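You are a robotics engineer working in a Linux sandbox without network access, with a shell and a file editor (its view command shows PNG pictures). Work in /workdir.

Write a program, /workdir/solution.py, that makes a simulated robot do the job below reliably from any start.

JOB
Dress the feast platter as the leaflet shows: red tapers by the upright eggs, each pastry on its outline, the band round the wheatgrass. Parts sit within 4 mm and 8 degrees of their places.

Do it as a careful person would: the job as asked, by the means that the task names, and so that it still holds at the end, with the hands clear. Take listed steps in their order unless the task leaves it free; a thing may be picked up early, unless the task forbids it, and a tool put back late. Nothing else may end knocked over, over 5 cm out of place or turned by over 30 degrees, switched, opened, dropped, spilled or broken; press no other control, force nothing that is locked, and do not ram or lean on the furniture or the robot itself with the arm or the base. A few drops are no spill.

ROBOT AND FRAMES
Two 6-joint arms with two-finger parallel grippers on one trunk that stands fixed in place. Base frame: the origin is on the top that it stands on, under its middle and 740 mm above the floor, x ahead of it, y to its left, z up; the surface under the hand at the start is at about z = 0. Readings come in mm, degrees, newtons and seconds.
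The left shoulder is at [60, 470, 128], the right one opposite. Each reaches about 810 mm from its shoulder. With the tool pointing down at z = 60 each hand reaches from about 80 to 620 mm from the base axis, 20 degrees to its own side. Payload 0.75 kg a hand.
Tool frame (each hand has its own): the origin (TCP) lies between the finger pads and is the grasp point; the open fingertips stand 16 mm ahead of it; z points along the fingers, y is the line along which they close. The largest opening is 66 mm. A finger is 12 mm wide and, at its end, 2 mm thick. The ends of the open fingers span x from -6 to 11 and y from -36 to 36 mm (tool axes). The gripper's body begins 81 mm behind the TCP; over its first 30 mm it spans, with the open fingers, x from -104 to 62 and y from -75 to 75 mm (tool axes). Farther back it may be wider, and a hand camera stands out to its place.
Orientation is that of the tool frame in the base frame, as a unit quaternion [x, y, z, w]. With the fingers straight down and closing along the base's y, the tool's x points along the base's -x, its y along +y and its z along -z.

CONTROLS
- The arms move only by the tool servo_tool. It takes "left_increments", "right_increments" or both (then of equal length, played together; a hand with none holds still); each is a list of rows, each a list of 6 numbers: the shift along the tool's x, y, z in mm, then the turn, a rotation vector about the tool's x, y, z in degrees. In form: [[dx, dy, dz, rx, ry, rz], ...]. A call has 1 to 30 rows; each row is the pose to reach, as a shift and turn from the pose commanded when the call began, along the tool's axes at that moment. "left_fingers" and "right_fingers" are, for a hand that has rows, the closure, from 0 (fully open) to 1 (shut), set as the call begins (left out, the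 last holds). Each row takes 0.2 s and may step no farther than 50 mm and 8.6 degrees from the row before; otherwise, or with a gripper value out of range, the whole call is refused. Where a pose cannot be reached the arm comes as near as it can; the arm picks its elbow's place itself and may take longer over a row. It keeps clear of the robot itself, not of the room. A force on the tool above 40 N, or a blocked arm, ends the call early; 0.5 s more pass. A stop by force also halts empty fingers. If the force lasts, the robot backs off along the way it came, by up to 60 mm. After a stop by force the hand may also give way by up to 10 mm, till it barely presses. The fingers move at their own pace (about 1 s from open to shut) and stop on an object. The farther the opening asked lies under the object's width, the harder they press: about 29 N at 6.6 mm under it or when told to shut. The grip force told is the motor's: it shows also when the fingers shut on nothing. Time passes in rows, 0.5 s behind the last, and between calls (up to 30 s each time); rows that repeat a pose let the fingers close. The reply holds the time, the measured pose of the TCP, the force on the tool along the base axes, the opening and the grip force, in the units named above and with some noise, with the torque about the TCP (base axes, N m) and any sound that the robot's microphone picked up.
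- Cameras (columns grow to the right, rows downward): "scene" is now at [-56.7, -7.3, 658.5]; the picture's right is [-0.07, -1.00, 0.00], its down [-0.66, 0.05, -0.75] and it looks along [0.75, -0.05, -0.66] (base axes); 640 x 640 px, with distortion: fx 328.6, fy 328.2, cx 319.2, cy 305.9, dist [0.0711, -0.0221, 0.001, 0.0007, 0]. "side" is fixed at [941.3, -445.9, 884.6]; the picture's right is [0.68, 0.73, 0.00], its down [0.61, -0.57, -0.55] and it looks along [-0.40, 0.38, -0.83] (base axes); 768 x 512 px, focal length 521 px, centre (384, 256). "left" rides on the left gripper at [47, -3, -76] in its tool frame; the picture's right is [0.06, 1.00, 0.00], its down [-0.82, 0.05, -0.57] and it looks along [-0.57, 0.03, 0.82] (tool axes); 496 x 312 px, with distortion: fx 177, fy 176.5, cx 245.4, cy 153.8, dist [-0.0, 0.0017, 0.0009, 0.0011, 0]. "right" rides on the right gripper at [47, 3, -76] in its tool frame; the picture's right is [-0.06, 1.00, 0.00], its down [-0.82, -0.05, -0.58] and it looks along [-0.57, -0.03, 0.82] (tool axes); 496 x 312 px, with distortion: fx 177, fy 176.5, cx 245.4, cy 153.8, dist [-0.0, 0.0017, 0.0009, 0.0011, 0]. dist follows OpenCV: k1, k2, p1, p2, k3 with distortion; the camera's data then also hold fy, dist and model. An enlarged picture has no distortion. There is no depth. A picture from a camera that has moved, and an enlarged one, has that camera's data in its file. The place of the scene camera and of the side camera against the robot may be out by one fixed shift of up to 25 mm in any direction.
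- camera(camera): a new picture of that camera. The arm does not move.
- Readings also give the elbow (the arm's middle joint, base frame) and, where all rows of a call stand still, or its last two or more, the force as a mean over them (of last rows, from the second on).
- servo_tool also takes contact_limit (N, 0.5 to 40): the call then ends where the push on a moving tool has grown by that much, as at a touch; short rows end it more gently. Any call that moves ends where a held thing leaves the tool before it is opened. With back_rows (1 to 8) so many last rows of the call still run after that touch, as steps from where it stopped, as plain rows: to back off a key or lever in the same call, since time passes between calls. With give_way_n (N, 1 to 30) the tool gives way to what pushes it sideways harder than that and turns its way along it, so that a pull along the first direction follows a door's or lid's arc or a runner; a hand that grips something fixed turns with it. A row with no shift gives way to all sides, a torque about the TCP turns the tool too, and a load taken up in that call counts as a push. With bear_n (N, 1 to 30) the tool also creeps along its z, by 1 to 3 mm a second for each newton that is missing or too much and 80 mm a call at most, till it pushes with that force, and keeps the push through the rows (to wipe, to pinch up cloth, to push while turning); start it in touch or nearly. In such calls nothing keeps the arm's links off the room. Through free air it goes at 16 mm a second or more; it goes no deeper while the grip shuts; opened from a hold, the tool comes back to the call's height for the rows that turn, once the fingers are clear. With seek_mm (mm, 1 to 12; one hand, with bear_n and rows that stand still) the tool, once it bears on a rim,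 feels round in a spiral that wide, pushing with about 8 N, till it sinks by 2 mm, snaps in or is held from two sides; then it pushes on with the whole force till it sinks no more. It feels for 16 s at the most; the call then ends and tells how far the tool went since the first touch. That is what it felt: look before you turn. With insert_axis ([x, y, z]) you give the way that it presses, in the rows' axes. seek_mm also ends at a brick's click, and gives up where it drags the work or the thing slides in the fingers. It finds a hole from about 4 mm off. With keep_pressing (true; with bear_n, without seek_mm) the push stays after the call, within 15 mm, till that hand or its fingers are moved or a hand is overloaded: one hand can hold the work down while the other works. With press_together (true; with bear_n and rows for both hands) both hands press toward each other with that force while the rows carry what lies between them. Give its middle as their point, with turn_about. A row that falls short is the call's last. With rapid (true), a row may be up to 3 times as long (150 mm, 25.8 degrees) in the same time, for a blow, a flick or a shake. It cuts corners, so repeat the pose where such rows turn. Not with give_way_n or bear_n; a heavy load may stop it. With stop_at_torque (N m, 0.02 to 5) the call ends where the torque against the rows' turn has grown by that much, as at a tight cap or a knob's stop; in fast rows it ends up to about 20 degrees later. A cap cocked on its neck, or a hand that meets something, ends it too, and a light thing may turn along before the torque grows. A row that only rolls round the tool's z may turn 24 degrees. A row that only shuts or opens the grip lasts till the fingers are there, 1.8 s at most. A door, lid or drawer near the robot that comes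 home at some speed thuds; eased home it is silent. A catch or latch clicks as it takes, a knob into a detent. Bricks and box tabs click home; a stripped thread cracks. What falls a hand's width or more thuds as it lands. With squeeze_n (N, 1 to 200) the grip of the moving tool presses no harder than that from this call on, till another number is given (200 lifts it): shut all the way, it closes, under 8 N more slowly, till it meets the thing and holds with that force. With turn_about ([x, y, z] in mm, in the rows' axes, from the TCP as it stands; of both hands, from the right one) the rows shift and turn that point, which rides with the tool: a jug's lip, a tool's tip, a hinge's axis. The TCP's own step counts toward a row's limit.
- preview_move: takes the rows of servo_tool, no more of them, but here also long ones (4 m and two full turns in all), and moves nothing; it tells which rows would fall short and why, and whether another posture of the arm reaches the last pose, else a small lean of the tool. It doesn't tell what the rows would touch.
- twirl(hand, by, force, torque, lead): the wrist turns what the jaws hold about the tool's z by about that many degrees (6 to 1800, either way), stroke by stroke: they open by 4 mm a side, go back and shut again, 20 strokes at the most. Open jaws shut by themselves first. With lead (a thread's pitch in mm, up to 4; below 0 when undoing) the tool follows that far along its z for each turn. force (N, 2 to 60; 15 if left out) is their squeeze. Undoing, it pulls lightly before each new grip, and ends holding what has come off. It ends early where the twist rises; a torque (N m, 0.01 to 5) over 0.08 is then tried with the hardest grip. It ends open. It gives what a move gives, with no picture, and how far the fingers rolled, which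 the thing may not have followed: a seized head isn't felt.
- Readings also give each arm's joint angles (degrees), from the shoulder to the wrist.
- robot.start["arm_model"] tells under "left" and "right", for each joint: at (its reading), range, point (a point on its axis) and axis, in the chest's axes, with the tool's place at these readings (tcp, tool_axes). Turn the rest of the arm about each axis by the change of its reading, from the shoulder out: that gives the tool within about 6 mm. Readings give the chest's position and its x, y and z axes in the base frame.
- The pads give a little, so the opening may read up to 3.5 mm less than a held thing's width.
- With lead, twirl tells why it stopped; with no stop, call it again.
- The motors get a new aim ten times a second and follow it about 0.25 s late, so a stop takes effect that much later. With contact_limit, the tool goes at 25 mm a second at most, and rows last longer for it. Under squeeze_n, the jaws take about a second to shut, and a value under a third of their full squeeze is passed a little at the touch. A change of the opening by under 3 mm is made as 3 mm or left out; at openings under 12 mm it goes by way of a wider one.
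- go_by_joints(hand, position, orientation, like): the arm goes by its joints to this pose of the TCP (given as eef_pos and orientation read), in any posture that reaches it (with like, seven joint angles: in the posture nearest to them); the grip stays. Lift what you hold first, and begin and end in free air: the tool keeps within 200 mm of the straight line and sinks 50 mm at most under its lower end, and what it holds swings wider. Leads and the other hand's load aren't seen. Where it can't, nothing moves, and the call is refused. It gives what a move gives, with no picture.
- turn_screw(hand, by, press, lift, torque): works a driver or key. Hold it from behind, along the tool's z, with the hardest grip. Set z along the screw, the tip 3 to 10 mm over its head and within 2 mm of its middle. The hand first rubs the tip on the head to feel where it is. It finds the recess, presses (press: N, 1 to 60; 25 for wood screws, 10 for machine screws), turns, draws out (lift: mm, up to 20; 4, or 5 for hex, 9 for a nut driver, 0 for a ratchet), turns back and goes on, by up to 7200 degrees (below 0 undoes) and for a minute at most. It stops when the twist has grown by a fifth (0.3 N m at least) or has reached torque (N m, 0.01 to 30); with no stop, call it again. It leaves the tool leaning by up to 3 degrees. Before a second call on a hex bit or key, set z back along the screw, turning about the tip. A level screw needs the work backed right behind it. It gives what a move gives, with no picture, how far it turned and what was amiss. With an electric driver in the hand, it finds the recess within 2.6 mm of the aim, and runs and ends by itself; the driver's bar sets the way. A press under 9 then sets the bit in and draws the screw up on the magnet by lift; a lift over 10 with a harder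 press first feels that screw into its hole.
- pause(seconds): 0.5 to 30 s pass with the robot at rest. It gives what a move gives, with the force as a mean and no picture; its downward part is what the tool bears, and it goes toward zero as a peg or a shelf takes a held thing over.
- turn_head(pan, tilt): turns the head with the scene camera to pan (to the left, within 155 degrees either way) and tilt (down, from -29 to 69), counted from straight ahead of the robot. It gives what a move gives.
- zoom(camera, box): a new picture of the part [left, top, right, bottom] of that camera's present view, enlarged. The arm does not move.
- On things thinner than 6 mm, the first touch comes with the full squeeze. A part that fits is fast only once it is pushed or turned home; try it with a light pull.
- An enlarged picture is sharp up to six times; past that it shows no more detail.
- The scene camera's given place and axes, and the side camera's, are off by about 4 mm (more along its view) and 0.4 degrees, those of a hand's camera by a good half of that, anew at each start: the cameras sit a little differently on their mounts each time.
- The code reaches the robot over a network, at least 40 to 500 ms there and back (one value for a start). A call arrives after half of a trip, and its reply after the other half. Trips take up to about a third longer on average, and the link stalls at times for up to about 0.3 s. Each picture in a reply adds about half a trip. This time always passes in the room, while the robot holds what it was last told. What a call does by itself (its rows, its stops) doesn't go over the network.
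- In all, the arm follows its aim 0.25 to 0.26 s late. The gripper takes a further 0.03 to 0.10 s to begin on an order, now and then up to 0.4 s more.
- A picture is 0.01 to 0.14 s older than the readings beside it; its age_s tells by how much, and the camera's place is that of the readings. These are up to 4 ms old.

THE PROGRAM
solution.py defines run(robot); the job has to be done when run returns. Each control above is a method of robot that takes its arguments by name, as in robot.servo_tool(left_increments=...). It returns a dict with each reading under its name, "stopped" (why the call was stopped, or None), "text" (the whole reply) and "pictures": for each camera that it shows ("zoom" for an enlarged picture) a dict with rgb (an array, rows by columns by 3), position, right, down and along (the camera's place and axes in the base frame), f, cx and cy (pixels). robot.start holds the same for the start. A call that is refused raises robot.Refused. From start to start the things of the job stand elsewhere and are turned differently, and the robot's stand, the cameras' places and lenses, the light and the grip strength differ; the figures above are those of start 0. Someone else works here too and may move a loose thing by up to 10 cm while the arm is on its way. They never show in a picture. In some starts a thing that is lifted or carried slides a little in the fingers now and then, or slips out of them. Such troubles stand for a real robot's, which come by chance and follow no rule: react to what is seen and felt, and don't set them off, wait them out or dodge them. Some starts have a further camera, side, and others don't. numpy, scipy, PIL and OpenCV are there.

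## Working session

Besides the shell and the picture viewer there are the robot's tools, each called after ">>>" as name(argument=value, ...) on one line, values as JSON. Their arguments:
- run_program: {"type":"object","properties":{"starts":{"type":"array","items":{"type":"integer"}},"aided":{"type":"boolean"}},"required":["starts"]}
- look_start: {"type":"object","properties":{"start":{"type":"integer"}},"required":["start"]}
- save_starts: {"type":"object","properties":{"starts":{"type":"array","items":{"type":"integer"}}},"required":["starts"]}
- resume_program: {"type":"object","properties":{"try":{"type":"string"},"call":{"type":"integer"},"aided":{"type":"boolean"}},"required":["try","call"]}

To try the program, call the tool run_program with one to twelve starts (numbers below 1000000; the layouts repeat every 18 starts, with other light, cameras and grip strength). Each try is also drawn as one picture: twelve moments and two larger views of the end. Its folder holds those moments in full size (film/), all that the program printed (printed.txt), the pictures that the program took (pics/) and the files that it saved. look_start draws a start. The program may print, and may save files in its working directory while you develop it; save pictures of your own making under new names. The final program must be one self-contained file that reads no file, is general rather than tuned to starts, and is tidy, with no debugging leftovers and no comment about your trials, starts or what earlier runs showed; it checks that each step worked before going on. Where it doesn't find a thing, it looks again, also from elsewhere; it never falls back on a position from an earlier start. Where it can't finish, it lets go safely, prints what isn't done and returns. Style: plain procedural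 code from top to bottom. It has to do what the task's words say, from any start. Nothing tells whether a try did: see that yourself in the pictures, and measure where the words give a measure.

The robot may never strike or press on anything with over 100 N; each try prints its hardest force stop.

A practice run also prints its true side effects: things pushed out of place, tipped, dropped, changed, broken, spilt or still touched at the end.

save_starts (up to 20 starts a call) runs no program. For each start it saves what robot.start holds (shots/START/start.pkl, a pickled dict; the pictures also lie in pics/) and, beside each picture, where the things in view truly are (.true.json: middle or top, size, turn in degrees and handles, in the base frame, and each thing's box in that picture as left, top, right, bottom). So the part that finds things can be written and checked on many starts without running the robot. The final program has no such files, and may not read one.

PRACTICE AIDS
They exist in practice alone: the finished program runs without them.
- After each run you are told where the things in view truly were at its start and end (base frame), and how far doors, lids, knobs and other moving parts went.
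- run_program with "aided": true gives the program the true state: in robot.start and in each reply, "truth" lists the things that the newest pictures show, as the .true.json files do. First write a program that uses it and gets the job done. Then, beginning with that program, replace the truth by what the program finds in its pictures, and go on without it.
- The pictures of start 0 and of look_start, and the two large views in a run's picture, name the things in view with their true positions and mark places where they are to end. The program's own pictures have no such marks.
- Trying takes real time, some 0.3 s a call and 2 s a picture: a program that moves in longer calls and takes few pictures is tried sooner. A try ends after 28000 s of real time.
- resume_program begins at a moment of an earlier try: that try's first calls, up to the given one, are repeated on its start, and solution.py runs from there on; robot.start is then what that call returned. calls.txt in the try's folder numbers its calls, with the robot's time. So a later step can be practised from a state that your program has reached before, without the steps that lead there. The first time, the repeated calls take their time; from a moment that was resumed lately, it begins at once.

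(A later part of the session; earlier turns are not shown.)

>>> run_program(starts=[377,1043,1024,1020,1028,1005,1085,1084,1054,1008,1014,1070], aided=true)

```text
start 377: the program ran to its end; ended at 1499 s after 792 calls; force stops 0; side effects: none; picture: runs/031_start377/film.png
truly, at the start (base frame, mm): copper feast platter middle [525.0, -43.0, 13.0], turned 93.0 degrees; wheatgrass pot middle [515.0, -415.0, 59.0], turned 90.0 degrees; red band middle [515.0, -305.0, 19.0], turned 90.0 degrees; red taper middle [385.0, -435.0, 55.0], turned 90.0 degrees; red taper middle [385.0, -285.0, 55.0], turned 90.0 degrees; red taper middle [438.0, -360.0, 55.0], turned 90.0 degrees; yellow taper middle [385.0, -360.0, 55.0], turned 90.0 degrees; yellow taper middle [438.0, -435.0, 55.0], turned 90.0 degrees; yellow taper middle [438.0, -285.0, 55.0], turned 90.0 degrees; feast egg middle [697.0, -434.0, 27.0], turned 110.0 degrees; feast egg middle [680.0, -356.0, 27.0], turned -62.0 degrees; feast egg middle [667.0, -268.0, 27.0], turned -16.0 degrees; saffron pakhlava middle [417.0, 192.0, 24.0], turned -96.0 degrees; saffron pakhlava middle [400.0, 280.0, 24.0], turned 180.0 degrees; saffron pakhlava middle [581.0, 364.0, 24.0], turned 153.0 degrees; saffron pakhlava middle [497.0, 205.0, 24.0], turned 180.0 degrees
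truly, at the end (base frame, mm): copper feast platter middle [525.0, -45.0, 13.0], turned 97.0 degrees; wheatgrass pot middle [525.0, -45.0, 54.0], turned 38.0 degrees; red band middle [525.0, -46.0, 50.0], turned 51.0 degrees; red taper middle [462.0, -53.0, 50.0], turned 16.0 degrees; red taper middle [564.0, -97.0, 50.0], turned -6.0 degrees; red taper middle [551.0, 14.0, 50.0], turned 154.0 degrees; yellow taper middle [589.0, -38.0, 50.0], turned 89.0 degrees; yellow taper middle [487.0, 6.0, 50.0], turned 82.0 degrees; yellow taper middle [500.0, -104.0, 50.0], turned 35.0 degrees; feast egg middle [404.0, -60.0, 34.0], turned 176.0 degrees; feast egg middle [599.0, -143.0, 32.0], turned 127.0 degrees; feast egg middle [573.0, 67.0, 32.0], turned 157.0 degrees; saffron pakhlava middle [638.0, -94.0, 19.0], turned 156.0 degrees; saffron pakhlava middle [540.0, -166.0, 19.0], turned -82.0 degrees; saffron pakhlava middle [428.0, -120.0, 19.0], turned -143.0 degrees; saffron pakhlava middle [623.0, 27.0, 19.0], turned 37.0 degrees
The platter is dressed.

start 1043: the program ran to its end; ended at 1415 s after 833 calls; force stops 0; side effects: none; picture: runs/031_start1043/film.png
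truly, at the start (base frame, mm): copper feast platter middle [525.0, -43.0, 13.0], turned 93.0 degrees; wheatgrass pot middle [515.0, -415.0, 59.0], turned 90.0 degrees; red band middle [515.0, -305.0, 19.0], turned 90.0 degrees; red taper middle [385.0, -435.0, 55.0], turned 90.0 degrees; red taper middle [385.0, -285.0, 55.0], turned 90.0 degrees; red taper middle [438.0, -360.0, 55.0], turned 90.0 degrees; yellow taper middle [385.0, -360.0, 55.0], turned 90.0 degrees; yellow taper middle [438.0, -435.0, 55.0], turned 90.0 degrees; yellow taper middle [438.0, -285.0, 55.0], turned 90.0 degrees; feast egg middle [697.0, -434.0, 27.0], turned 110.0 degrees; feast egg middle [680.0, -356.0, 27.0], turned -62.0 degrees; feast egg middle [667.0, -268.0, 27.0], turned -16.0 degrees; saffron pakhlava middle [417.0, 192.0, 24.0], turned -96.0 degrees; saffron pakhlava middle [400.0, 280.0, 24.0], turned 180.0 degrees; saffron pakhlava middle [581.0, 364.0, 24.0], turned 153.0 degrees; saffron pakhlava middle [497.0, 205.0, 24.0], turned 180.0 degrees
truly, at the end (base frame, mm): copper feast platter middle [524.0, -45.0, 13.0], turned 97.0 degrees; wheatgrass pot middle [524.0, -45.0, 54.0], turned 43.0 degrees; red band middle [524.0, -44.0, 50.0], turned 47.0 degrees; red taper middle [564.0, -96.0, 50.0], turned -3.0 degrees; red taper middle [461.0, -54.0, 50.0], turned 18.0 degrees; red taper middle [549.0, 14.0, 50.0], turned 157.0 degrees; yellow taper middle [588.0, -37.0, 50.0], turned 71.0 degrees; yellow taper middle [485.0, 6.0, 50.0], turned 19.0 degrees; yellow taper middle [499.0, -105.0, 50.0], turned 46.0 degrees; feast egg middle [571.0, 67.0, 34.0], turned -151.0 degrees; feast egg middle [598.0, -143.0, 32.0], turned 37.0 degrees; feast egg middle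 [403.0, -61.0, 34.0], turned 19.0 degrees; saffron pakhlava middle [539.0, -166.0, 19.0], turned 98.0 degrees; saffron pakhlava middle [508.0, 77.0, 19.0], turned -83.0 degrees; saffron pakhlava middle [426.0, -118.0, 19.0], turned -144.0 degrees; saffron pakhlava middle [621.0, 28.0, 19.0], turned 39.0 degrees
The platter is dressed.

start 1024: the program ran to its end; ended at 1492 s after 842 calls; force stops 0; side effects: none; picture: runs/031_start1024/film.png
truly, at the start (base frame, mm): copper feast platter middle [520.0, -40.0, 13.0], turned 90.0 degrees; wheatgrass pot middle [546.0, -441.0, 59.0], turned -76.0 degrees; red band middle [492.0, -338.0, 19.0], turned -171.0 degrees; red taper middle [385.0, -435.0, 55.0], turned 90.0 degrees; red taper middle [385.0, -285.0, 55.0], turned 90.0 degrees; red taper middle [438.0, -360.0, 55.0], turned 90.0 degrees; yellow taper middle [385.0, -360.0, 55.0], turned 90.0 degrees; yellow taper middle [438.0, -435.0, 55.0], turned 90.0 degrees; yellow taper middle [438.0, -285.0, 55.0], turned 90.0 degrees; feast egg middle [686.0, -393.0, 27.0], turned 169.0 degrees; feast egg middle [600.0, -360.0, 39.0], turned 90.0 degrees; feast egg middle [683.0, -311.0, 27.0], turned 101.0 degrees; saffron pakhlava middle [400.0, 205.0, 24.0], turned 180.0 degrees; saffron pakhlava middle [400.0, 280.0, 24.0], turned 180.0 degrees; saffron pakhlava middle [400.0, 355.0, 24.0], turned 180.0 degrees; saffron pakhlava middle [694.0, 282.0, 14.0], turned -93.0 degrees
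truly, at the end (base frame, mm): copper feast platter middle [520.0, -41.0, 13.0], turned 92.0 degrees; wheatgrass pot middle [520.0, -41.0, 54.0], turned -127.0 degrees; red band middle [519.0, -41.0, 50.0], turned 65.0 degrees; red taper middle [550.0, 16.0, 50.0], turned 95.0 degrees; red taper middle [456.0, -43.0, 50.0], turned -74.0 degrees; red taper middle [554.0, -95.0, 50.0], turned 21.0 degrees; yellow taper middle [584.0, -38.0, 50.0], turned 108.0 degrees; yellow taper middle [486.0, 14.0, 50.0], turned -10.0 degrees; yellow taper middle [490.0, -98.0, 50.0], turned 70.0 degrees; feast egg middle [585.0, -144.0, 34.0], turned -127.0 degrees; feast egg middle [398.0, -46.0, 34.0], turned 114.0 degrees; feast egg middle [577.0, 67.0, 34.0], turned 42.0 degrees; saffron pakhlava middle [411.0, 16.0, 19.0], turned -28.0 degrees; saffron pakhlava middle [629.0, -96.0, 19.0], turned 152.0 degrees; saffron pakhlava middle [514.0, 83.0, 19.0], turned 92.0 degrees; saffron pakhlava middle [525.0, -164.0, 19.0], turned -87.0 degrees
The platter is dressed.

start 1020: the program ran to its end; ended at 1794 s after 970 calls; force stops 0; side effects: none; picture: runs/031_start1020/film.png
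truly, at the start (base frame, mm): copper feast platter middle [539.0, -42.0, 13.0], turned 89.0 degrees; wheatgrass pot middle [501.0, -433.0, 59.0], turned -149.0 degrees; red band middle [523.0, -271.0, 19.0], turned 23.0 degrees; red taper middle [385.0, -435.0, 55.0], turned 90.0 degrees; red taper middle [385.0, -285.0, 55.0], turned 90.0 degrees; red taper middle [438.0, -360.0, 55.0], turned 90.0 degrees; yellow taper middle [385.0, -360.0, 55.0], turned 90.0 degrees; yellow taper middle [438.0, -435.0, 55.0], turned 90.0 degrees; yellow taper middle [438.0, -285.0, 55.0], turned 90.0 degrees; feast egg middle [600.0, -438.0, 39.0], turned 90.0 degrees; feast egg middle [706.0, -403.0, 19.0], turned -88.0 degrees; feast egg middle [676.0, -328.0, 27.0], turned -145.0 degrees; saffron pakhlava middle [407.0, 189.0, 24.0], turned -94.0 degrees; saffron pakhlava middle [387.0, 287.0, 24.0], turned 178.0 degrees; saffron pakhlava middle [389.0, 362.0, 24.0], turned 178.0 degrees; saffron pakhlava middle [481.0, 209.0, 24.0], turned 178.0 degrees
truly, at the end (base frame, mm): copper feast platter middle [539.0, -44.0, 13.0], turned 91.0 degrees; wheatgrass pot middle [539.0, -44.0, 54.0], turned 149.0 degrees; red band middle [539.0, -45.0, 50.0], turned -46.0 degrees; red taper middle [570.0, 12.0, 50.0], turned -137.0 degrees; red taper middle [573.0, -99.0, 50.0], turned -15.0 degrees; red taper middle [475.0, -46.0, 50.0], turned 33.0 degrees; yellow taper middle [508.0, -101.0, 50.0], turned 6.0 degrees; yellow taper middle [506.0, 11.0, 50.0], turned -123.0 degrees; yellow taper middle [603.0, -42.0, 50.0], turned -43.0 degrees; feast egg middle [597.0, 63.0, 34.0], turned -14.0 degrees; feast egg middle [603.0, -148.0, 34.0], turned 83.0 degrees; feast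 egg middle [417.0, -47.0, 32.0], turned 151.0 degrees; saffron pakhlava middle [644.0, 20.0, 19.0], turned -146.0 degrees; saffron pakhlava middle [648.0, -103.0, 19.0], turned 151.0 degrees; saffron pakhlava middle [434.0, -108.0, 19.0], turned 32.0 degrees; saffron pakhlava middle [536.0, 79.0, 19.0], turned -89.0 degrees
The platter is dressed.

start 1028: the program ran to its end; ended at 1790 s after 997 calls; force stops 0; side effects: none; picture: runs/031_start1028/film.png
truly, at the start (base frame, mm): copper feast platter middle [520.0, -40.0, 13.0], turned 90.0 degrees; wheatgrass pot middle [693.0, -345.0, 49.0], turned -51.0 degrees; red band middle [522.0, -264.0, 19.0], turned -67.0 degrees; red taper middle [385.0, -435.0, 55.0], turned 90.0 degrees; red taper middle [385.0, -285.0, 55.0], turned 90.0 degrees; red taper middle [438.0, -360.0, 55.0], turned 90.0 degrees; yellow taper middle [385.0, -360.0, 55.0], turned 90.0 degrees; yellow taper middle [438.0, -435.0, 55.0], turned 90.0 degrees; yellow taper middle [438.0, -285.0, 55.0], turned 90.0 degrees; feast egg middle [600.0, -438.0, 39.0], turned 90.0 degrees; feast egg middle [600.0, -360.0, 39.0], turned 90.0 degrees; feast egg middle [709.0, -260.0, 19.0], turned 87.0 degrees; saffron pakhlava middle [400.0, 205.0, 24.0], turned 180.0 degrees; saffron pakhlava middle [400.0, 280.0, 24.0], turned 180.0 degrees; saffron pakhlava middle [400.0, 355.0, 24.0], turned 180.0 degrees; saffron pakhlava middle [523.0, 175.0, 24.0], turned -90.0 degrees
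truly, at the end (base frame, mm): copper feast platter middle [522.0, -41.0, 13.0], turned 93.0 degrees; wheatgrass pot middle [522.0, -41.0, 54.0], turned -2.0 degrees; red band middle [522.0, -40.0, 50.0], turned -132.0 degrees; red taper middle [458.0, -45.0, 50.0], turned -64.0 degrees; red taper middle [557.0, -95.0, 50.0], turned 0.0 degrees; red taper middle [551.0, 16.0, 50.0], turned 113.0 degrees; yellow taper middle [494.0, -99.0, 50.0], turned 30.0 degrees; yellow taper middle [586.0, -37.0, 50.0], turned 33.0 degrees; yellow taper middle [487.0, 12.0, 50.0], turned 41.0 degrees; feast egg middle [400.0, -49.0, 34.0], turned 166.0 degrees; feast egg middle [589.0, -143.0, 32.0], turned 63.0 degrees; feast egg middle [577.0, 68.0, 32.0], turned 123.0 degrees; saffron pakhlava middle [411.0, 14.0, 19.0], turned -26.0 degrees; saffron pakhlava middle [515.0, 82.0, 19.0], turned 93.0 degrees; saffron pakhlava middle [624.0, 27.0, 19.0], turned -146.0 degrees; saffron pakhlava middle [420.0, -110.0, 19.0], turned 34.0 degrees
Trouble: the pakhlava is not as it seemed
The platter is dressed.

start 1005: the program ran to its end; ended at 3853 s after 1521 calls; force stops 0; side effects: none; picture: runs/031_start1005/film.png
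truly, at the start (base frame, mm): copper feast platter middle [504.0, -37.0, 13.0], turned 91.0 degrees; wheatgrass pot middle [512.0, -385.0, 59.0], turned 118.0 degrees; red band middle [497.0, -266.0, 19.0], turned 115.0 degrees; red taper middle [385.0, -435.0, 55.0], turned 90.0 degrees; red taper middle [385.0, -285.0, 55.0], turned 90.0 degrees; red taper middle [438.0, -360.0, 55.0], turned 90.0 degrees; yellow taper middle [385.0, -360.0, 55.0], turned 90.0 degrees; yellow taper middle [438.0, -435.0, 55.0], turned 90.0 degrees; yellow taper middle [438.0, -285.0, 55.0], turned 90.0 degrees; feast egg middle [689.0, -391.0, 27.0], turned -164.0 degrees; feast egg middle [600.0, -360.0, 39.0], turned 90.0 degrees; feast egg middle [666.0, -299.0, 27.0], turned 68.0 degrees; saffron pakhlava middle [517.0, 192.0, 24.0], turned -167.0 degrees; saffron pakhlava middle [400.0, 280.0, 24.0], turned 180.0 degrees; saffron pakhlava middle [400.0, 355.0, 24.0], turned 180.0 degrees; saffron pakhlava middle [694.0, 188.0, 14.0], turned 78.0 degrees
truly, at the end (base frame, mm): copper feast platter middle [503.0, -40.0, 13.0], turned 93.0 degrees; wheatgrass pot middle [502.0, -40.0, 54.0], turned 81.0 degrees; red band middle [502.0, -41.0, 50.0], turned 23.0 degrees; red taper middle [538.0, -94.0, 50.0], turned 0.0 degrees; red taper middle [531.0, 17.0, 50.0], turned 92.0 degrees; red taper middle [439.0, -44.0, 50.0], turned 40.0 degrees; yellow taper middle [474.0, -98.0, 50.0], turned -90.0 degrees; yellow taper middle [567.0, -37.0, 50.0], turned 142.0 degrees; yellow taper middle [467.0, 14.0, 50.0], turned -46.0 degrees; feast egg middle [570.0, -142.0, 32.0], turned -57.0 degrees; feast egg middle [381.0, -47.0, 34.0], turned 107.0 degrees; feast egg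 middle [558.0, 69.0, 32.0], turned -27.0 degrees; saffron pakhlava middle [538.0, 100.0, 22.0], turned 40.0 degrees; saffron pakhlava middle [494.0, 82.0, 19.0], turned 93.0 degrees; saffron pakhlava middle [612.0, -95.0, 19.0], turned 153.0 degrees; saffron pakhlava middle [400.0, -108.0, 19.0], turned -147.0 degrees
Trouble: the pakhlava slipped out
Trouble: a hand did not get to the platter's rim
Trouble: a hand did not get to the platter's rim
Trouble: a hand did not get to the platter's rim
Trouble: a hand did not get to the platter's rim
Trouble: the pakhlava is not as it seemed
Trouble: no way was found to move the pakhlava on its right side
Trouble: no way was found to move the pakhlava on its right side
Trouble: no way was found to move the pakhlava on its right side
Trouble: no way was found to move the pakhlava on its right side
Trouble: no way was found to move the pakhlava on its right side
Trouble: no way was found to move the pakhlava on its right side
Trouble: no way was found to move the pakhlava on its right side
Trouble: no way was found to move the pakhlava on its right side
Trouble: no way was found to move the pakhlava on its right side
Trouble: no way was found to move the pakhlava on its right side
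Trouble: the pakhlava on its right side is not as it seemed
Trouble: no way was found to move the pakhlava on its right side
Trouble: no way was found to move the pakhlava on its right side
Trouble: no way was found to move the pakhlava on its right side
Trouble: no way was found to move the pakhlava on its right side
Trouble: no way was found to move the pakhlava on its right side
Trouble: the shekerbura is not as it seemed
Trouble: the shekerbura is not as it seemed
Trouble: the shekerbura is not as it seemed
Trouble: no way was found to move the pakhlava on its right side
Trouble: no way was found to move the pakhlava on its right side
Trouble: no way was found to move the pakhlava on its right side
Trouble: no way was found to move the pakhlava on its right side
Trouble: no way was found to move the pakhlava on its right side
Trouble: no way was found to move the pakhlava on its right side
Trouble: no way was found to move the pakhlava on its right side
Trouble: no way was found to move the pakhlava on its right side
Trouble: the shekerbura was not found
Not done: 1 x pakhlava not in place.

start 1085: the program ran to its end; ended at 1896 s after 966 calls; force stops 0; side effects: none; picture: runs/031_start1085/film.png
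truly, at the start (base frame, mm): copper feast platter middle [501.0, -34.0, 13.0], turned 90.0 degrees; wheatgrass pot middle [500.0, -441.0, 59.0], turned 25.0 degrees; red band middle [530.0, -309.0, 19.0], turned -33.0 degrees; red taper middle [385.0, -435.0, 55.0], turned 90.0 degrees; red taper middle [385.0, -285.0, 55.0], turned 90.0 degrees; red taper middle [438.0, -360.0, 55.0], turned 90.0 degrees; yellow taper middle [385.0, -360.0, 55.0], turned 90.0 degrees; yellow taper middle [438.0, -435.0, 55.0], turned 90.0 degrees; yellow taper middle [438.0, -285.0, 55.0], turned 90.0 degrees; feast egg middle [600.0, -438.0, 39.0], turned 90.0 degrees; feast egg middle [712.0, -367.0, 19.0], turned 94.0 degrees; feast egg middle [642.0, -259.0, 37.0], turned 127.0 degrees; saffron pakhlava middle [400.0, 205.0, 24.0], turned 180.0 degrees; saffron pakhlava middle [400.0, 280.0, 24.0], turned 180.0 degrees; saffron pakhlava middle [491.0, 356.0, 24.0], turned -104.0 degrees; saffron pakhlava middle [494.0, 180.0, 24.0], turned -163.0 degrees
truly, at the end (base frame, mm): copper feast platter middle [503.0, -33.0, 13.0], turned 88.0 degrees; wheatgrass pot middle [503.0, -33.0, 54.0], turned -14.0 degrees; red band middle [502.0, -33.0, 50.0], turned 2.0 degrees; red taper middle [537.0, 21.0, 50.0], turned -139.0 degrees; red taper middle [533.0, -90.0, 50.0], turned 10.0 degrees; red taper middle [439.0, -31.0, 50.0], turned 123.0 degrees; yellow taper middle [567.0, -36.0, 50.0], turned 116.0 degrees; yellow taper middle [473.0, 24.0, 50.0], turned 129.0 degrees; yellow taper middle [469.0, -87.0, 50.0], turned 148.0 degrees; feast egg middle [381.0, -29.0, 32.0], turned -2.0 degrees; feast egg middle [560.0, -141.0, 32.0], turned -122.0 degrees; feast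 egg middle [568.0, 70.0, 32.0], turned 88.0 degrees; saffron pakhlava middle [607.0, -99.0, 19.0], turned 147.0 degrees; saffron pakhlava middle [507.0, 89.0, 19.0], turned -93.0 degrees; saffron pakhlava middle [611.0, 23.0, 19.0], turned 28.0 degrees; saffron pakhlava middle [394.0, -89.0, 19.0], turned -153.0 degrees
Trouble: the shekerbura slipped out
The platter is dressed.

start 1084: the program ran to its end; ended at 1643 s after 886 calls; force stops 0; side effects: none; picture: runs/031_start1084/film.png
truly, at the start (base frame, mm): copper feast platter middle [520.0, -40.0, 13.0], turned 90.0 degrees; wheatgrass pot middle [523.0, -438.0, 59.0], turned -168.0 degrees; red band middle [523.0, -267.0, 19.0], turned -53.0 degrees; red taper middle [385.0, -435.0, 55.0], turned 90.0 degrees; red taper middle [385.0, -285.0, 55.0], turned 90.0 degrees; red taper middle [438.0, -360.0, 55.0], turned 90.0 degrees; yellow taper middle [385.0, -360.0, 55.0], turned 90.0 degrees; yellow taper middle [438.0, -435.0, 55.0], turned 90.0 degrees; yellow taper middle [438.0, -285.0, 55.0], turned 90.0 degrees; feast egg middle [683.0, -382.0, 27.0], turned -21.0 degrees; feast egg middle [557.0, -354.0, 37.0], turned -93.0 degrees; feast egg middle [674.0, -296.0, 27.0], turned 137.0 degrees; saffron pakhlava middle [386.0, 262.0, 24.0], turned 29.0 degrees; saffron pakhlava middle [694.0, 187.0, 14.0], turned -155.0 degrees; saffron pakhlava middle [400.0, 355.0, 24.0], turned 180.0 degrees; saffron pakhlava middle [497.0, 205.0, 24.0], turned 180.0 degrees
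truly, at the end (base frame, mm): copper feast platter middle [522.0, -41.0, 13.0], turned 94.0 degrees; wheatgrass pot middle [522.0, -41.0, 54.0], turned 152.0 degrees; red band middle [521.0, -42.0, 50.0], turned -118.0 degrees; red taper middle [550.0, 17.0, 50.0], turned 92.0 degrees; red taper middle [458.0, -45.0, 50.0], turned 5.0 degrees; red taper middle [558.0, -94.0, 50.0], turned 24.0 degrees; yellow taper middle [486.0, 12.0, 50.0], turned 157.0 degrees; yellow taper middle [586.0, -36.0, 50.0], turned 64.0 degrees; yellow taper middle [494.0, -99.0, 50.0], turned 31.0 degrees; feast egg middle [400.0, -50.0, 34.0], turned -6.0 degrees; feast egg middle [590.0, -142.0, 34.0], turned 17.0 degrees; feast egg middle [575.0, 69.0, 32.0], turned -146.0 degrees; saffron pakhlava middle [411.0, 12.0, 19.0], turned 154.0 degrees; saffron pakhlava middle [530.0, -162.0, 19.0], turned -84.0 degrees; saffron pakhlava middle [514.0, 82.0, 19.0], turned 95.0 degrees; saffron pakhlava middle [420.0, -111.0, 19.0], turned -145.0 degrees
Trouble: the egg is not as it seemed
Trouble: a move was stopped: stopped in row 5 (left hand): the held thing left the tool; the commanded pose is now the measured one
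Trouble: a move was stopped: stopped in row 4 (left hand): the held thing left the tool; the commanded pose is now the measured one
The platter is dressed.

start 1054: the program ran to its end; ended at 1805 s after 1009 calls; force stops 0; side effects: none; picture: runs/031_start1054/film.png
truly, at the start (base frame, mm): copper feast platter middle [499.0, -35.0, 13.0], turned 89.0 degrees; wheatgrass pot middle [498.0, -441.0, 59.0], turned 138.0 degrees; red band middle [515.0, -305.0, 19.0], turned 90.0 degrees; red taper middle [385.0, -435.0, 55.0], turned 90.0 degrees; red taper middle [385.0, -285.0, 55.0], turned 90.0 degrees; red taper middle [438.0, -360.0, 55.0], turned 90.0 degrees; yellow taper middle [385.0, -360.0, 55.0], turned 90.0 degrees; yellow taper middle [438.0, -435.0, 55.0], turned 90.0 degrees; yellow taper middle [438.0, -285.0, 55.0], turned 90.0 degrees; feast egg middle [688.0, -388.0, 27.0], turned 177.0 degrees; feast egg middle [600.0, -360.0, 39.0], turned 90.0 degrees; feast egg middle [600.0, -282.0, 39.0], turned 90.0 degrees; saffron pakhlava middle [417.0, 202.0, 24.0], turned 33.0 degrees; saffron pakhlava middle [428.0, 273.0, 24.0], turned -177.0 degrees; saffron pakhlava middle [424.0, 348.0, 24.0], turned -177.0 degrees; saffron pakhlava middle [528.0, 203.0, 24.0], turned -177.0 degrees
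truly, at the end (base frame, mm): copper feast platter middle [500.0, -37.0, 13.0], turned 92.0 degrees; wheatgrass pot middle [500.0, -37.0, 54.0], turned 104.0 degrees; red band middle [499.0, -38.0, 50.0], turned 59.0 degrees; red taper middle [534.0, -91.0, 50.0], turned 10.0 degrees; red taper middle [436.0, -39.0, 50.0], turned -63.0 degrees; red taper middle [529.0, 20.0, 50.0], turned 110.0 degrees; yellow taper middle [564.0, -34.0, 50.0], turned 114.0 degrees; yellow taper middle [466.0, 18.0, 50.0], turned 83.0 degrees; yellow taper middle [470.0, -93.0, 50.0], turned 34.0 degrees; feast egg middle [557.0, 71.0, 32.0], turned 122.0 degrees; feast egg middle [378.0, -41.0, 32.0], turned 92.0 degrees; feast egg middle [565.0, -140.0, 32.0], turned -178.0 degrees; saffron pakhlava middle [395.0, -103.0, 19.0], turned -148.0 degrees; saffron pakhlava middle [495.0, 85.0, 19.0], turned -88.0 degrees; saffron pakhlava middle [393.0, 20.0, 19.0], turned -27.0 degrees; saffron pakhlava middle [505.0, -159.0, 19.0], turned -87.0 degrees
Trouble: the egg slipped out
Trouble: a move was stopped: stopped in row 5 (left hand): the held thing left the tool; the commanded pose is now the measured one
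The platter is dressed.

start 1008: the program ran to its end; ended at 1583 s after 885 calls; force stops 0; side effects: none; picture: runs/031_start1008/film.png
truly, at the start (base frame, mm): copper feast platter middle [522.0, -47.0, 13.0], turned 89.0 degrees; wheatgrass pot middle [493.0, -388.0, 59.0], turned -92.0 degrees; red band middle [529.0, -301.0, 19.0], turned 31.0 degrees; red taper middle [385.0, -435.0, 55.0], turned 90.0 degrees; red taper middle [385.0, -285.0, 55.0], turned 90.0 degrees; red taper middle [438.0, -360.0, 55.0], turned 90.0 degrees; yellow taper middle [385.0, -360.0, 55.0], turned 90.0 degrees; yellow taper middle [438.0, -435.0, 55.0], turned 90.0 degrees; yellow taper middle [438.0, -285.0, 55.0], turned 90.0 degrees; feast egg middle [664.0, -440.0, 27.0], turned 16.0 degrees; feast egg middle [697.0, -353.0, 19.0], turned -104.0 degrees; feast egg middle [665.0, -264.0, 27.0], turned -50.0 degrees; saffron pakhlava middle [393.0, 205.0, 24.0], turned -179.0 degrees; saffron pakhlava middle [392.0, 280.0, 24.0], turned -179.0 degrees; saffron pakhlava middle [390.0, 355.0, 24.0], turned -179.0 degrees; saffron pakhlava middle [490.0, 207.0, 24.0], turned -179.0 degrees
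truly, at the end (base frame, mm): copper feast platter middle [524.0, -46.0, 13.0], turned 86.0 degrees; wheatgrass pot middle [524.0, -46.0, 54.0], turned -138.0 degrees; red band middle [523.0, -46.0, 50.0], turned -10.0 degrees; red taper middle [553.0, -103.0, 50.0], turned -14.0 degrees; red taper middle [460.0, -42.0, 50.0], turned -73.0 degrees; red taper middle [560.0, 8.0, 50.0], turned -133.0 degrees; yellow taper middle [496.0, 12.0, 50.0], turned 67.0 degrees; yellow taper middle [588.0, -50.0, 50.0], turned 101.0 degrees; yellow taper middle [489.0, -99.0, 50.0], turned 23.0 degrees; feast egg middle [403.0, -38.0, 34.0], turned 40.0 degrees; feast egg middle [578.0, -155.0, 32.0], turned 26.0 degrees; feast egg middle [592.0, 56.0, 32.0], turned -94.0 degrees; saffron pakhlava middle [414.0, -100.0, 19.0], turned -153.0 degrees; saffron pakhlava middle [633.0, 9.0, 19.0], turned 27.0 degrees; saffron pakhlava middle [421.0, 23.0, 19.0], turned -33.0 degrees; saffron pakhlava middle [627.0, -114.0, 19.0], turned 146.0 degrees
The platter is dressed.

start 1014: the program ran to its end; ended at 3799 s after 2091 calls; force stops 0; side effects: none; picture: runs/031_start1014/film.png
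truly, at the start (base frame, mm): copper feast platter middle [520.0, -40.0, 13.0], turned 90.0 degrees; wheatgrass pot middle [505.0, -374.0, 59.0], turned -168.0 degrees; red band middle [528.0, -272.0, 19.0], turned 20.0 degrees; red taper middle [385.0, -435.0, 55.0], turned 90.0 degrees; red taper middle [385.0, -285.0, 55.0], turned 90.0 degrees; red taper middle [438.0, -360.0, 55.0], turned 90.0 degrees; yellow taper middle [385.0, -360.0, 55.0], turned 90.0 degrees; yellow taper middle [438.0, -435.0, 55.0], turned 90.0 degrees; yellow taper middle [438.0, -285.0, 55.0], turned 90.0 degrees; feast egg middle [696.0, -427.0, 27.0], turned 162.0 degrees; feast egg middle [600.0, -360.0, 39.0], turned 90.0 degrees; feast egg middle [693.0, -326.0, 27.0], turned 56.0 degrees; saffron pakhlava middle [406.0, 174.0, 24.0], turned -29.0 degrees; saffron pakhlava middle [400.0, 280.0, 24.0], turned 180.0 degrees; saffron pakhlava middle [400.0, 355.0, 24.0], turned 180.0 degrees; saffron pakhlava middle [556.0, 178.0, 24.0], turned -151.0 degrees
truly, at the end (base frame, mm): copper feast platter middle [522.0, -42.0, 13.0], turned 94.0 degrees; wheatgrass pot middle [522.0, -42.0, 54.0], turned 165.0 degrees; red band middle [539.0, -125.0, 22.0], turned 106.0 degrees; red taper middle [458.0, -46.0, 50.0], turned -59.0 degrees; red taper middle [551.0, 16.0, 50.0], turned -136.0 degrees; red taper middle [557.0, -95.0, 50.0], turned 13.0 degrees; yellow taper middle [486.0, 12.0, 50.0], turned -36.0 degrees; yellow taper middle [493.0, -99.0, 50.0], turned 45.0 degrees; yellow taper middle [586.0, -38.0, 50.0], turned 76.0 degrees; feast egg middle [576.0, 68.0, 34.0], turned 131.0 degrees; feast egg middle [400.0, -49.0, 32.0], turned 4.0 degrees; feast egg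 middle [590.0, -143.0, 34.0], turned 176.0 degrees; saffron pakhlava middle [420.0, -110.0, 19.0], turned 33.0 degrees; saffron pakhlava middle [514.0, 81.0, 19.0], turned -86.0 degrees; saffron pakhlava middle [400.0, 355.0, 24.0], turned 180.0 degrees; saffron pakhlava middle [412.0, 252.0, 24.0], turned -120.0 degrees
Trouble: the band slipped out
Trouble: the band was not found
Trouble: the band was not found
Trouble: no way was found to move the band
Trouble: no way was found to move the band
Trouble: no way was found to move the band
Trouble: no way was found to move the band
Trouble: the band is not as it seemed
Trouble: the band is not as it seemed
Trouble: the pakhlava is not as it seemed
Trouble: the left hand did not get to its place
Trouble: no way was found to move the band
Trouble: no way was found to move the band
Trouble: no way was found to move the band
Trouble: a move was stopped: stopped in row 4 (left hand): the held thing left the tool; the commanded pose is now the measured one
Not done: 1 x band not in place; 3 x pakhlava not in place.

start 1070: the program ran to its end; ended at 1513 s after 763 calls; force stops 0; side effects: none; picture: runs/031_start1070/film.png
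truly, at the start (base frame, mm): copper feast platter middle [520.0, -40.0, 13.0], turned 90.0 degrees; wheatgrass pot middle [494.0, -447.0, 59.0], turned 72.0 degrees; red band middle [529.0, -293.0, 19.0], turned 126.0 degrees; red taper middle [385.0, -435.0, 55.0], turned 90.0 degrees; red taper middle [385.0, -285.0, 55.0], turned 90.0 degrees; red taper middle [438.0, -360.0, 55.0], turned 90.0 degrees; yellow taper middle [385.0, -360.0, 55.0], turned 90.0 degrees; yellow taper middle [438.0, -435.0, 55.0], turned 90.0 degrees; yellow taper middle [438.0, -285.0, 55.0], turned 90.0 degrees; feast egg middle [565.0, -413.0, 37.0], turned 82.0 degrees; feast egg middle [664.0, -386.0, 27.0], turned -27.0 degrees; feast egg middle [668.0, -253.0, 27.0], turned -116.0 degrees; saffron pakhlava middle [385.0, 194.0, 24.0], turned 116.0 degrees; saffron pakhlava middle [401.0, 285.0, 24.0], turned -25.0 degrees; saffron pakhlava middle [389.0, 365.0, 24.0], turned 180.0 degrees; saffron pakhlava middle [473.0, 198.0, 24.0], turned 75.0 degrees
truly, at the end (base frame, mm): copper feast platter middle [522.0, -42.0, 13.0], turned 93.0 degrees; wheatgrass pot middle [522.0, -42.0, 54.0], turned 49.0 degrees; red band middle [521.0, -43.0, 50.0], turned 39.0 degrees; red taper middle [550.0, 15.0, 50.0], turned 95.0 degrees; red taper middle [558.0, -96.0, 50.0], turned 0.0 degrees; red taper middle [458.0, -47.0, 50.0], turned -48.0 degrees; yellow taper middle [486.0, 11.0, 50.0], turned -37.0 degrees; yellow taper middle [586.0, -39.0, 50.0], turned 73.0 degrees; yellow taper middle [493.0, -100.0, 50.0], turned 35.0 degrees; feast egg middle [589.0, -144.0, 34.0], turned 101.0 degrees; feast egg middle [576.0, 67.0, 32.0], turned -117.0 degrees; feast egg middle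 [400.0, -50.0, 32.0], turned -147.0 degrees; saffron pakhlava middle [419.0, -110.0, 19.0], turned 33.0 degrees; saffron pakhlava middle [514.0, 81.0, 19.0], turned -87.0 degrees; saffron pakhlava middle [624.0, 25.0, 19.0], turned -146.0 degrees; saffron pakhlava middle [413.0, 13.0, 19.0], turned 154.0 degrees
The platter is dressed.
```

```bash
cd /workdir; cat dev/seg.sh; grep -n "PRINT" runs/031_start1014/log.txt | cut -c1-110; awk '/ADVANCE \(.band/{f=1} f' runs/031_start1014/log.txt | grep -v "fingers\|settle\|platter moved" | head -62 | cut -c1-150
```

```text
#!/bin/sh
# seg.sh RUN FROM TO : log lines between two call numbers
awk -v a=$2 -v b=$3 '$1+0>=a && $1+0<=b' /workdir/runs/$1/log.txt | sed -E 's/(survey missing [^|]*)\|.*(.{70})$/\1|..\2/; s/ +/ /g; s/; the commanded pose is now the measured one//' | cut -c1-${4:-190}
37:  98/ 49  216s PRINT Trouble: the band slipped out
42: 122/ 67  229s PRINT Trouble: the band was not found
46: 166/ 93  351s PRINT Trouble: the band was not found
51: 186/111  353s PRINT Trouble: no way was found to move the band
55: 196/119  375s PRINT Trouble: no way was found to move the band
59: 206/127  383s PRINT Trouble: no way was found to move the band
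63: 216/135  391s PRINT Trouble: no way was found to move the band
66: 226/143  398s PRINT Trouble: the band is not as it seemed
71: 249/162  439s PRINT Trouble: the band is not as it seemed
480: 976/556 1817s PRINT Trouble: the pakhlava is not as it seemed
974:1943/1149 3547s PRINT Trouble: the left hand did not get to its place
980:1966/1167 3560s PRINT Trouble: no way was found to move the band
984:1974/1173 3585s PRINT Trouble: no way was found to move the band
988:1982/1179 3593s PRINT Trouble: no way was found to move the band
998:2000/1186 3627s PRINT Trouble: a move was stopped: stopped in row 4 (left hand): the held thing left the t
1048:2091/1227 3790s PRINT Not done: 1 x band not in place; 3 x pakhlava not in place.
  88/ 46  191s ADVANCE ('band',) doubt 0.0
  88/ 46  191s  plan band [ 535.3 -275.1   10.3] lean 19 20 open 66.0 66.0 final 1 [526.4 -42.7  41. ]
  90/ 47  198s  inspect change [-0.8  0.4 -0.  -0.2 -1.1 -0.9]  err [-0.2 -0.  -0.2] tilt 1/0
  90/ 47  198s  plan band [ 534.5 -274.7   10.3] lean 21 20 open 66.0 66.0 final 1 [526.4 -42.7  41. ]
  97/ 49  210s   held   r0.55/0.8 s0.47/0.6 gap 55.4 moved [-0.4  0.1  0.5] [ 0.1 -1.4 -0.2]  err [ 0.1 -0.1 -0.6] tilt 2/0
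  97/ 49  210s  plan band [ 534.9 -274.9   89.9] lean 21 19 open None 64.5 final 1 [526.4 -42.7  41. ]
  97/ 49  210s   route 13 rows top 142
  98/ 49  216s STOPPED stopped in row 10 (right hand): the held thing left the tool; the commanded pose is now the measured one
  98/ 49  216s PRINT Trouble: the band slipped out
 122/ 67  229s survey missing {'band': 1} | pot 0.4/0
 122/ 67  229s ADVANCE ('band',) doubt 1.0
 122/ 67  229s PRINT Trouble: the band was not found
 142/ 85  257s survey missing {'band': 1} | pot 0.4/0
 142/ 85  257s ADVANCE ('band',) doubt 2.0
 142/ 85  257s LOOK AROUND band
 166/ 93  351s PRINT Trouble: the band was not found
 186/111  353s  admit band [ 549.1 -134.4   33.2] yaw 159 tilt 89 a 0.37
 186/111  353s survey missing {} | pot 0.4/0 ban 90.4/89
 186/111  353s ADVANCE ('band',) doubt 3.0
 186/111  353s  plan band [ 549.1 -134.4   33.2] None 
 186/111  353s PRINT Trouble: no way was found to move the band
 196/119  375s survey missing {} | pot 0.4/0 ban 90.4/89
 196/119  375s ADVANCE ('band',) doubt 4.0
 196/119  375s  plan band [ 549.1 -134.4   33.2] None 
 196/119  375s PRINT Trouble: no way was found to move the band
 206/127  383s survey missing {} | pot 0.4/0 ban 90.4/89
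 206/127  383s ADVANCE ('band',) doubt 5.0
 206/127  383s  plan band [ 549.1 -134.4   33.2] None 
 206/127  383s PRINT Trouble: no way was found to move the band
 216/135  391s survey missing {} | pot 0.4/0 ban 90.4/89
 216/135  391s ADVANCE ('band',) doubt 6.0
 216/135  391s  plan band [ 549.1 -134.4   33.2] None 
 216/135  391s PRINT Trouble: no way was found to move the band
 226/143  398s survey missing {} | pot 0.4/0 ban 90.4/89
 226/143  398s ADVANCE ('band',) doubt 7.0
 226/143  398s PRINT Trouble: the band is not as it seemed
 246/161  406s  admit band [ 392.9 -614.3   28.1] yaw -139 tilt 85 a 0.32
 246/161  406s survey missing {} | pot 0.4/0
 246/161  406s ADVANCE ('band',) doubt 8.0
 246/161  406s  plan band [ 392.9 -614.3   28.1] lean 45 40 open 66.0 66.0 final 1 [526.4 -42.7  41. ]
 249/162  439s PRINT Trouble: the band is not as it seemed
 261/169  452s survey missing {'band': 1} | pot 0.4/0
 261/169  452s ADVANCE ('red taper', 'yellow taper') doubt 0.0
 261/169  452s  plan red taper [ 390.9 -437.2   10. ] lean 10 10 open 31 31 final 1 [461.4 -42.5   5. ]
 263/170  462s  inspect change [ -0.1  -0.1   0.1  -0.1  -0.2 -10.3]  err [-1.   0.4 -1.2] tilt 0/0
 263/170  462s  plan red taper [ 390.8 -437.3   10.1] lean 10 10 open 31 31 final 1 [461.4 -42.5   5. ]
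 270/172  476s   held   r0.46/1.0 s0.72/0.7 r0.58/1.0 r0.53/0.9 s0.69/0.7 gap 11.3 moved [ 0.5 -0.1 -0.3] [ 0.  -0.8  0. ]  err [-1.4  0.6 -1.2] tilt 
 270/172  476s  plan red taper [ 391.9 -438.5   70.1] lean 10 11 open None 25 final 1 [461.4 -42.5   5. ]
 270/172  476s   route 46 rows top 131
 275/175  489s   held   r0.52/0.6 s0.90/0.3 r0.57/0.6 r0.57/0.6 s0.94/0.2 gap 10.9 moved [ 0.3  0.5 -0.4] [0.4 0.2 0.2]  err [ 0.7  0.3 -0.6] tilt 0/1
 277/176  493s   held   r0.51/0.4 r0.45/0.4 r0.45/0.5 gap 10.9 moved [-0. -0.  0.] [ 0. -0.  0.]  err [ 1.3  0.3 -0.8] tilt 0/1
 277/176  493s   lower 22 True [0.2 0.3 0.4] 0.3 deg
 279/177  495s   held   r0.38/0.4 r0.39/0.4 r0.39/0.4 gap 10.9 moved [-0.  0. -0.] [ 0.  0. -0.]  err [ 0.5 -0.1 -0.9] tilt 0/1
 279/177  495s   lower 4 True [ 0.6 -0.1  0.3] 0.2 deg
 290/184  510s survey missing {'band': 1} | pot 0.4/0 red 0.7/0
 290/184  510s ADVANCE ('red taper', 'yellow taper') doubt 0.0
 290/184  510s  plan yellow taper [ 442.8 -436.4   10. ] lean 10 10 open 31 31 final 1 [493.7 -98.9   5. ]
 292/185  522s  inspect change [ 1.1 -0.3 -0.   0.1 -0.2 -1.7]  err [-0.9  0.8 -1.3] tilt 0/0
 292/185  522s  plan yellow taper [ 443.9 -436.8   10. ] lean 10 10 open 31 31 final 1 [493.7 -98.9   5. ]
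 299/187  536s   held   r0.74/1.0 s0.70/0.9 gap 10.9 moved [ 0.1  0.  -0. ] [ 0.4 -1.3  0.2]  err [-0.5  0.6 -1.8] tilt 1/0
 299/187  536s  plan yellow taper [ 445.  -437.8   70.5] lean 10 12 open None 25 final 1 [493.7 -98.9   5. ]
 299/187  536s   route 18 rows top 123
```

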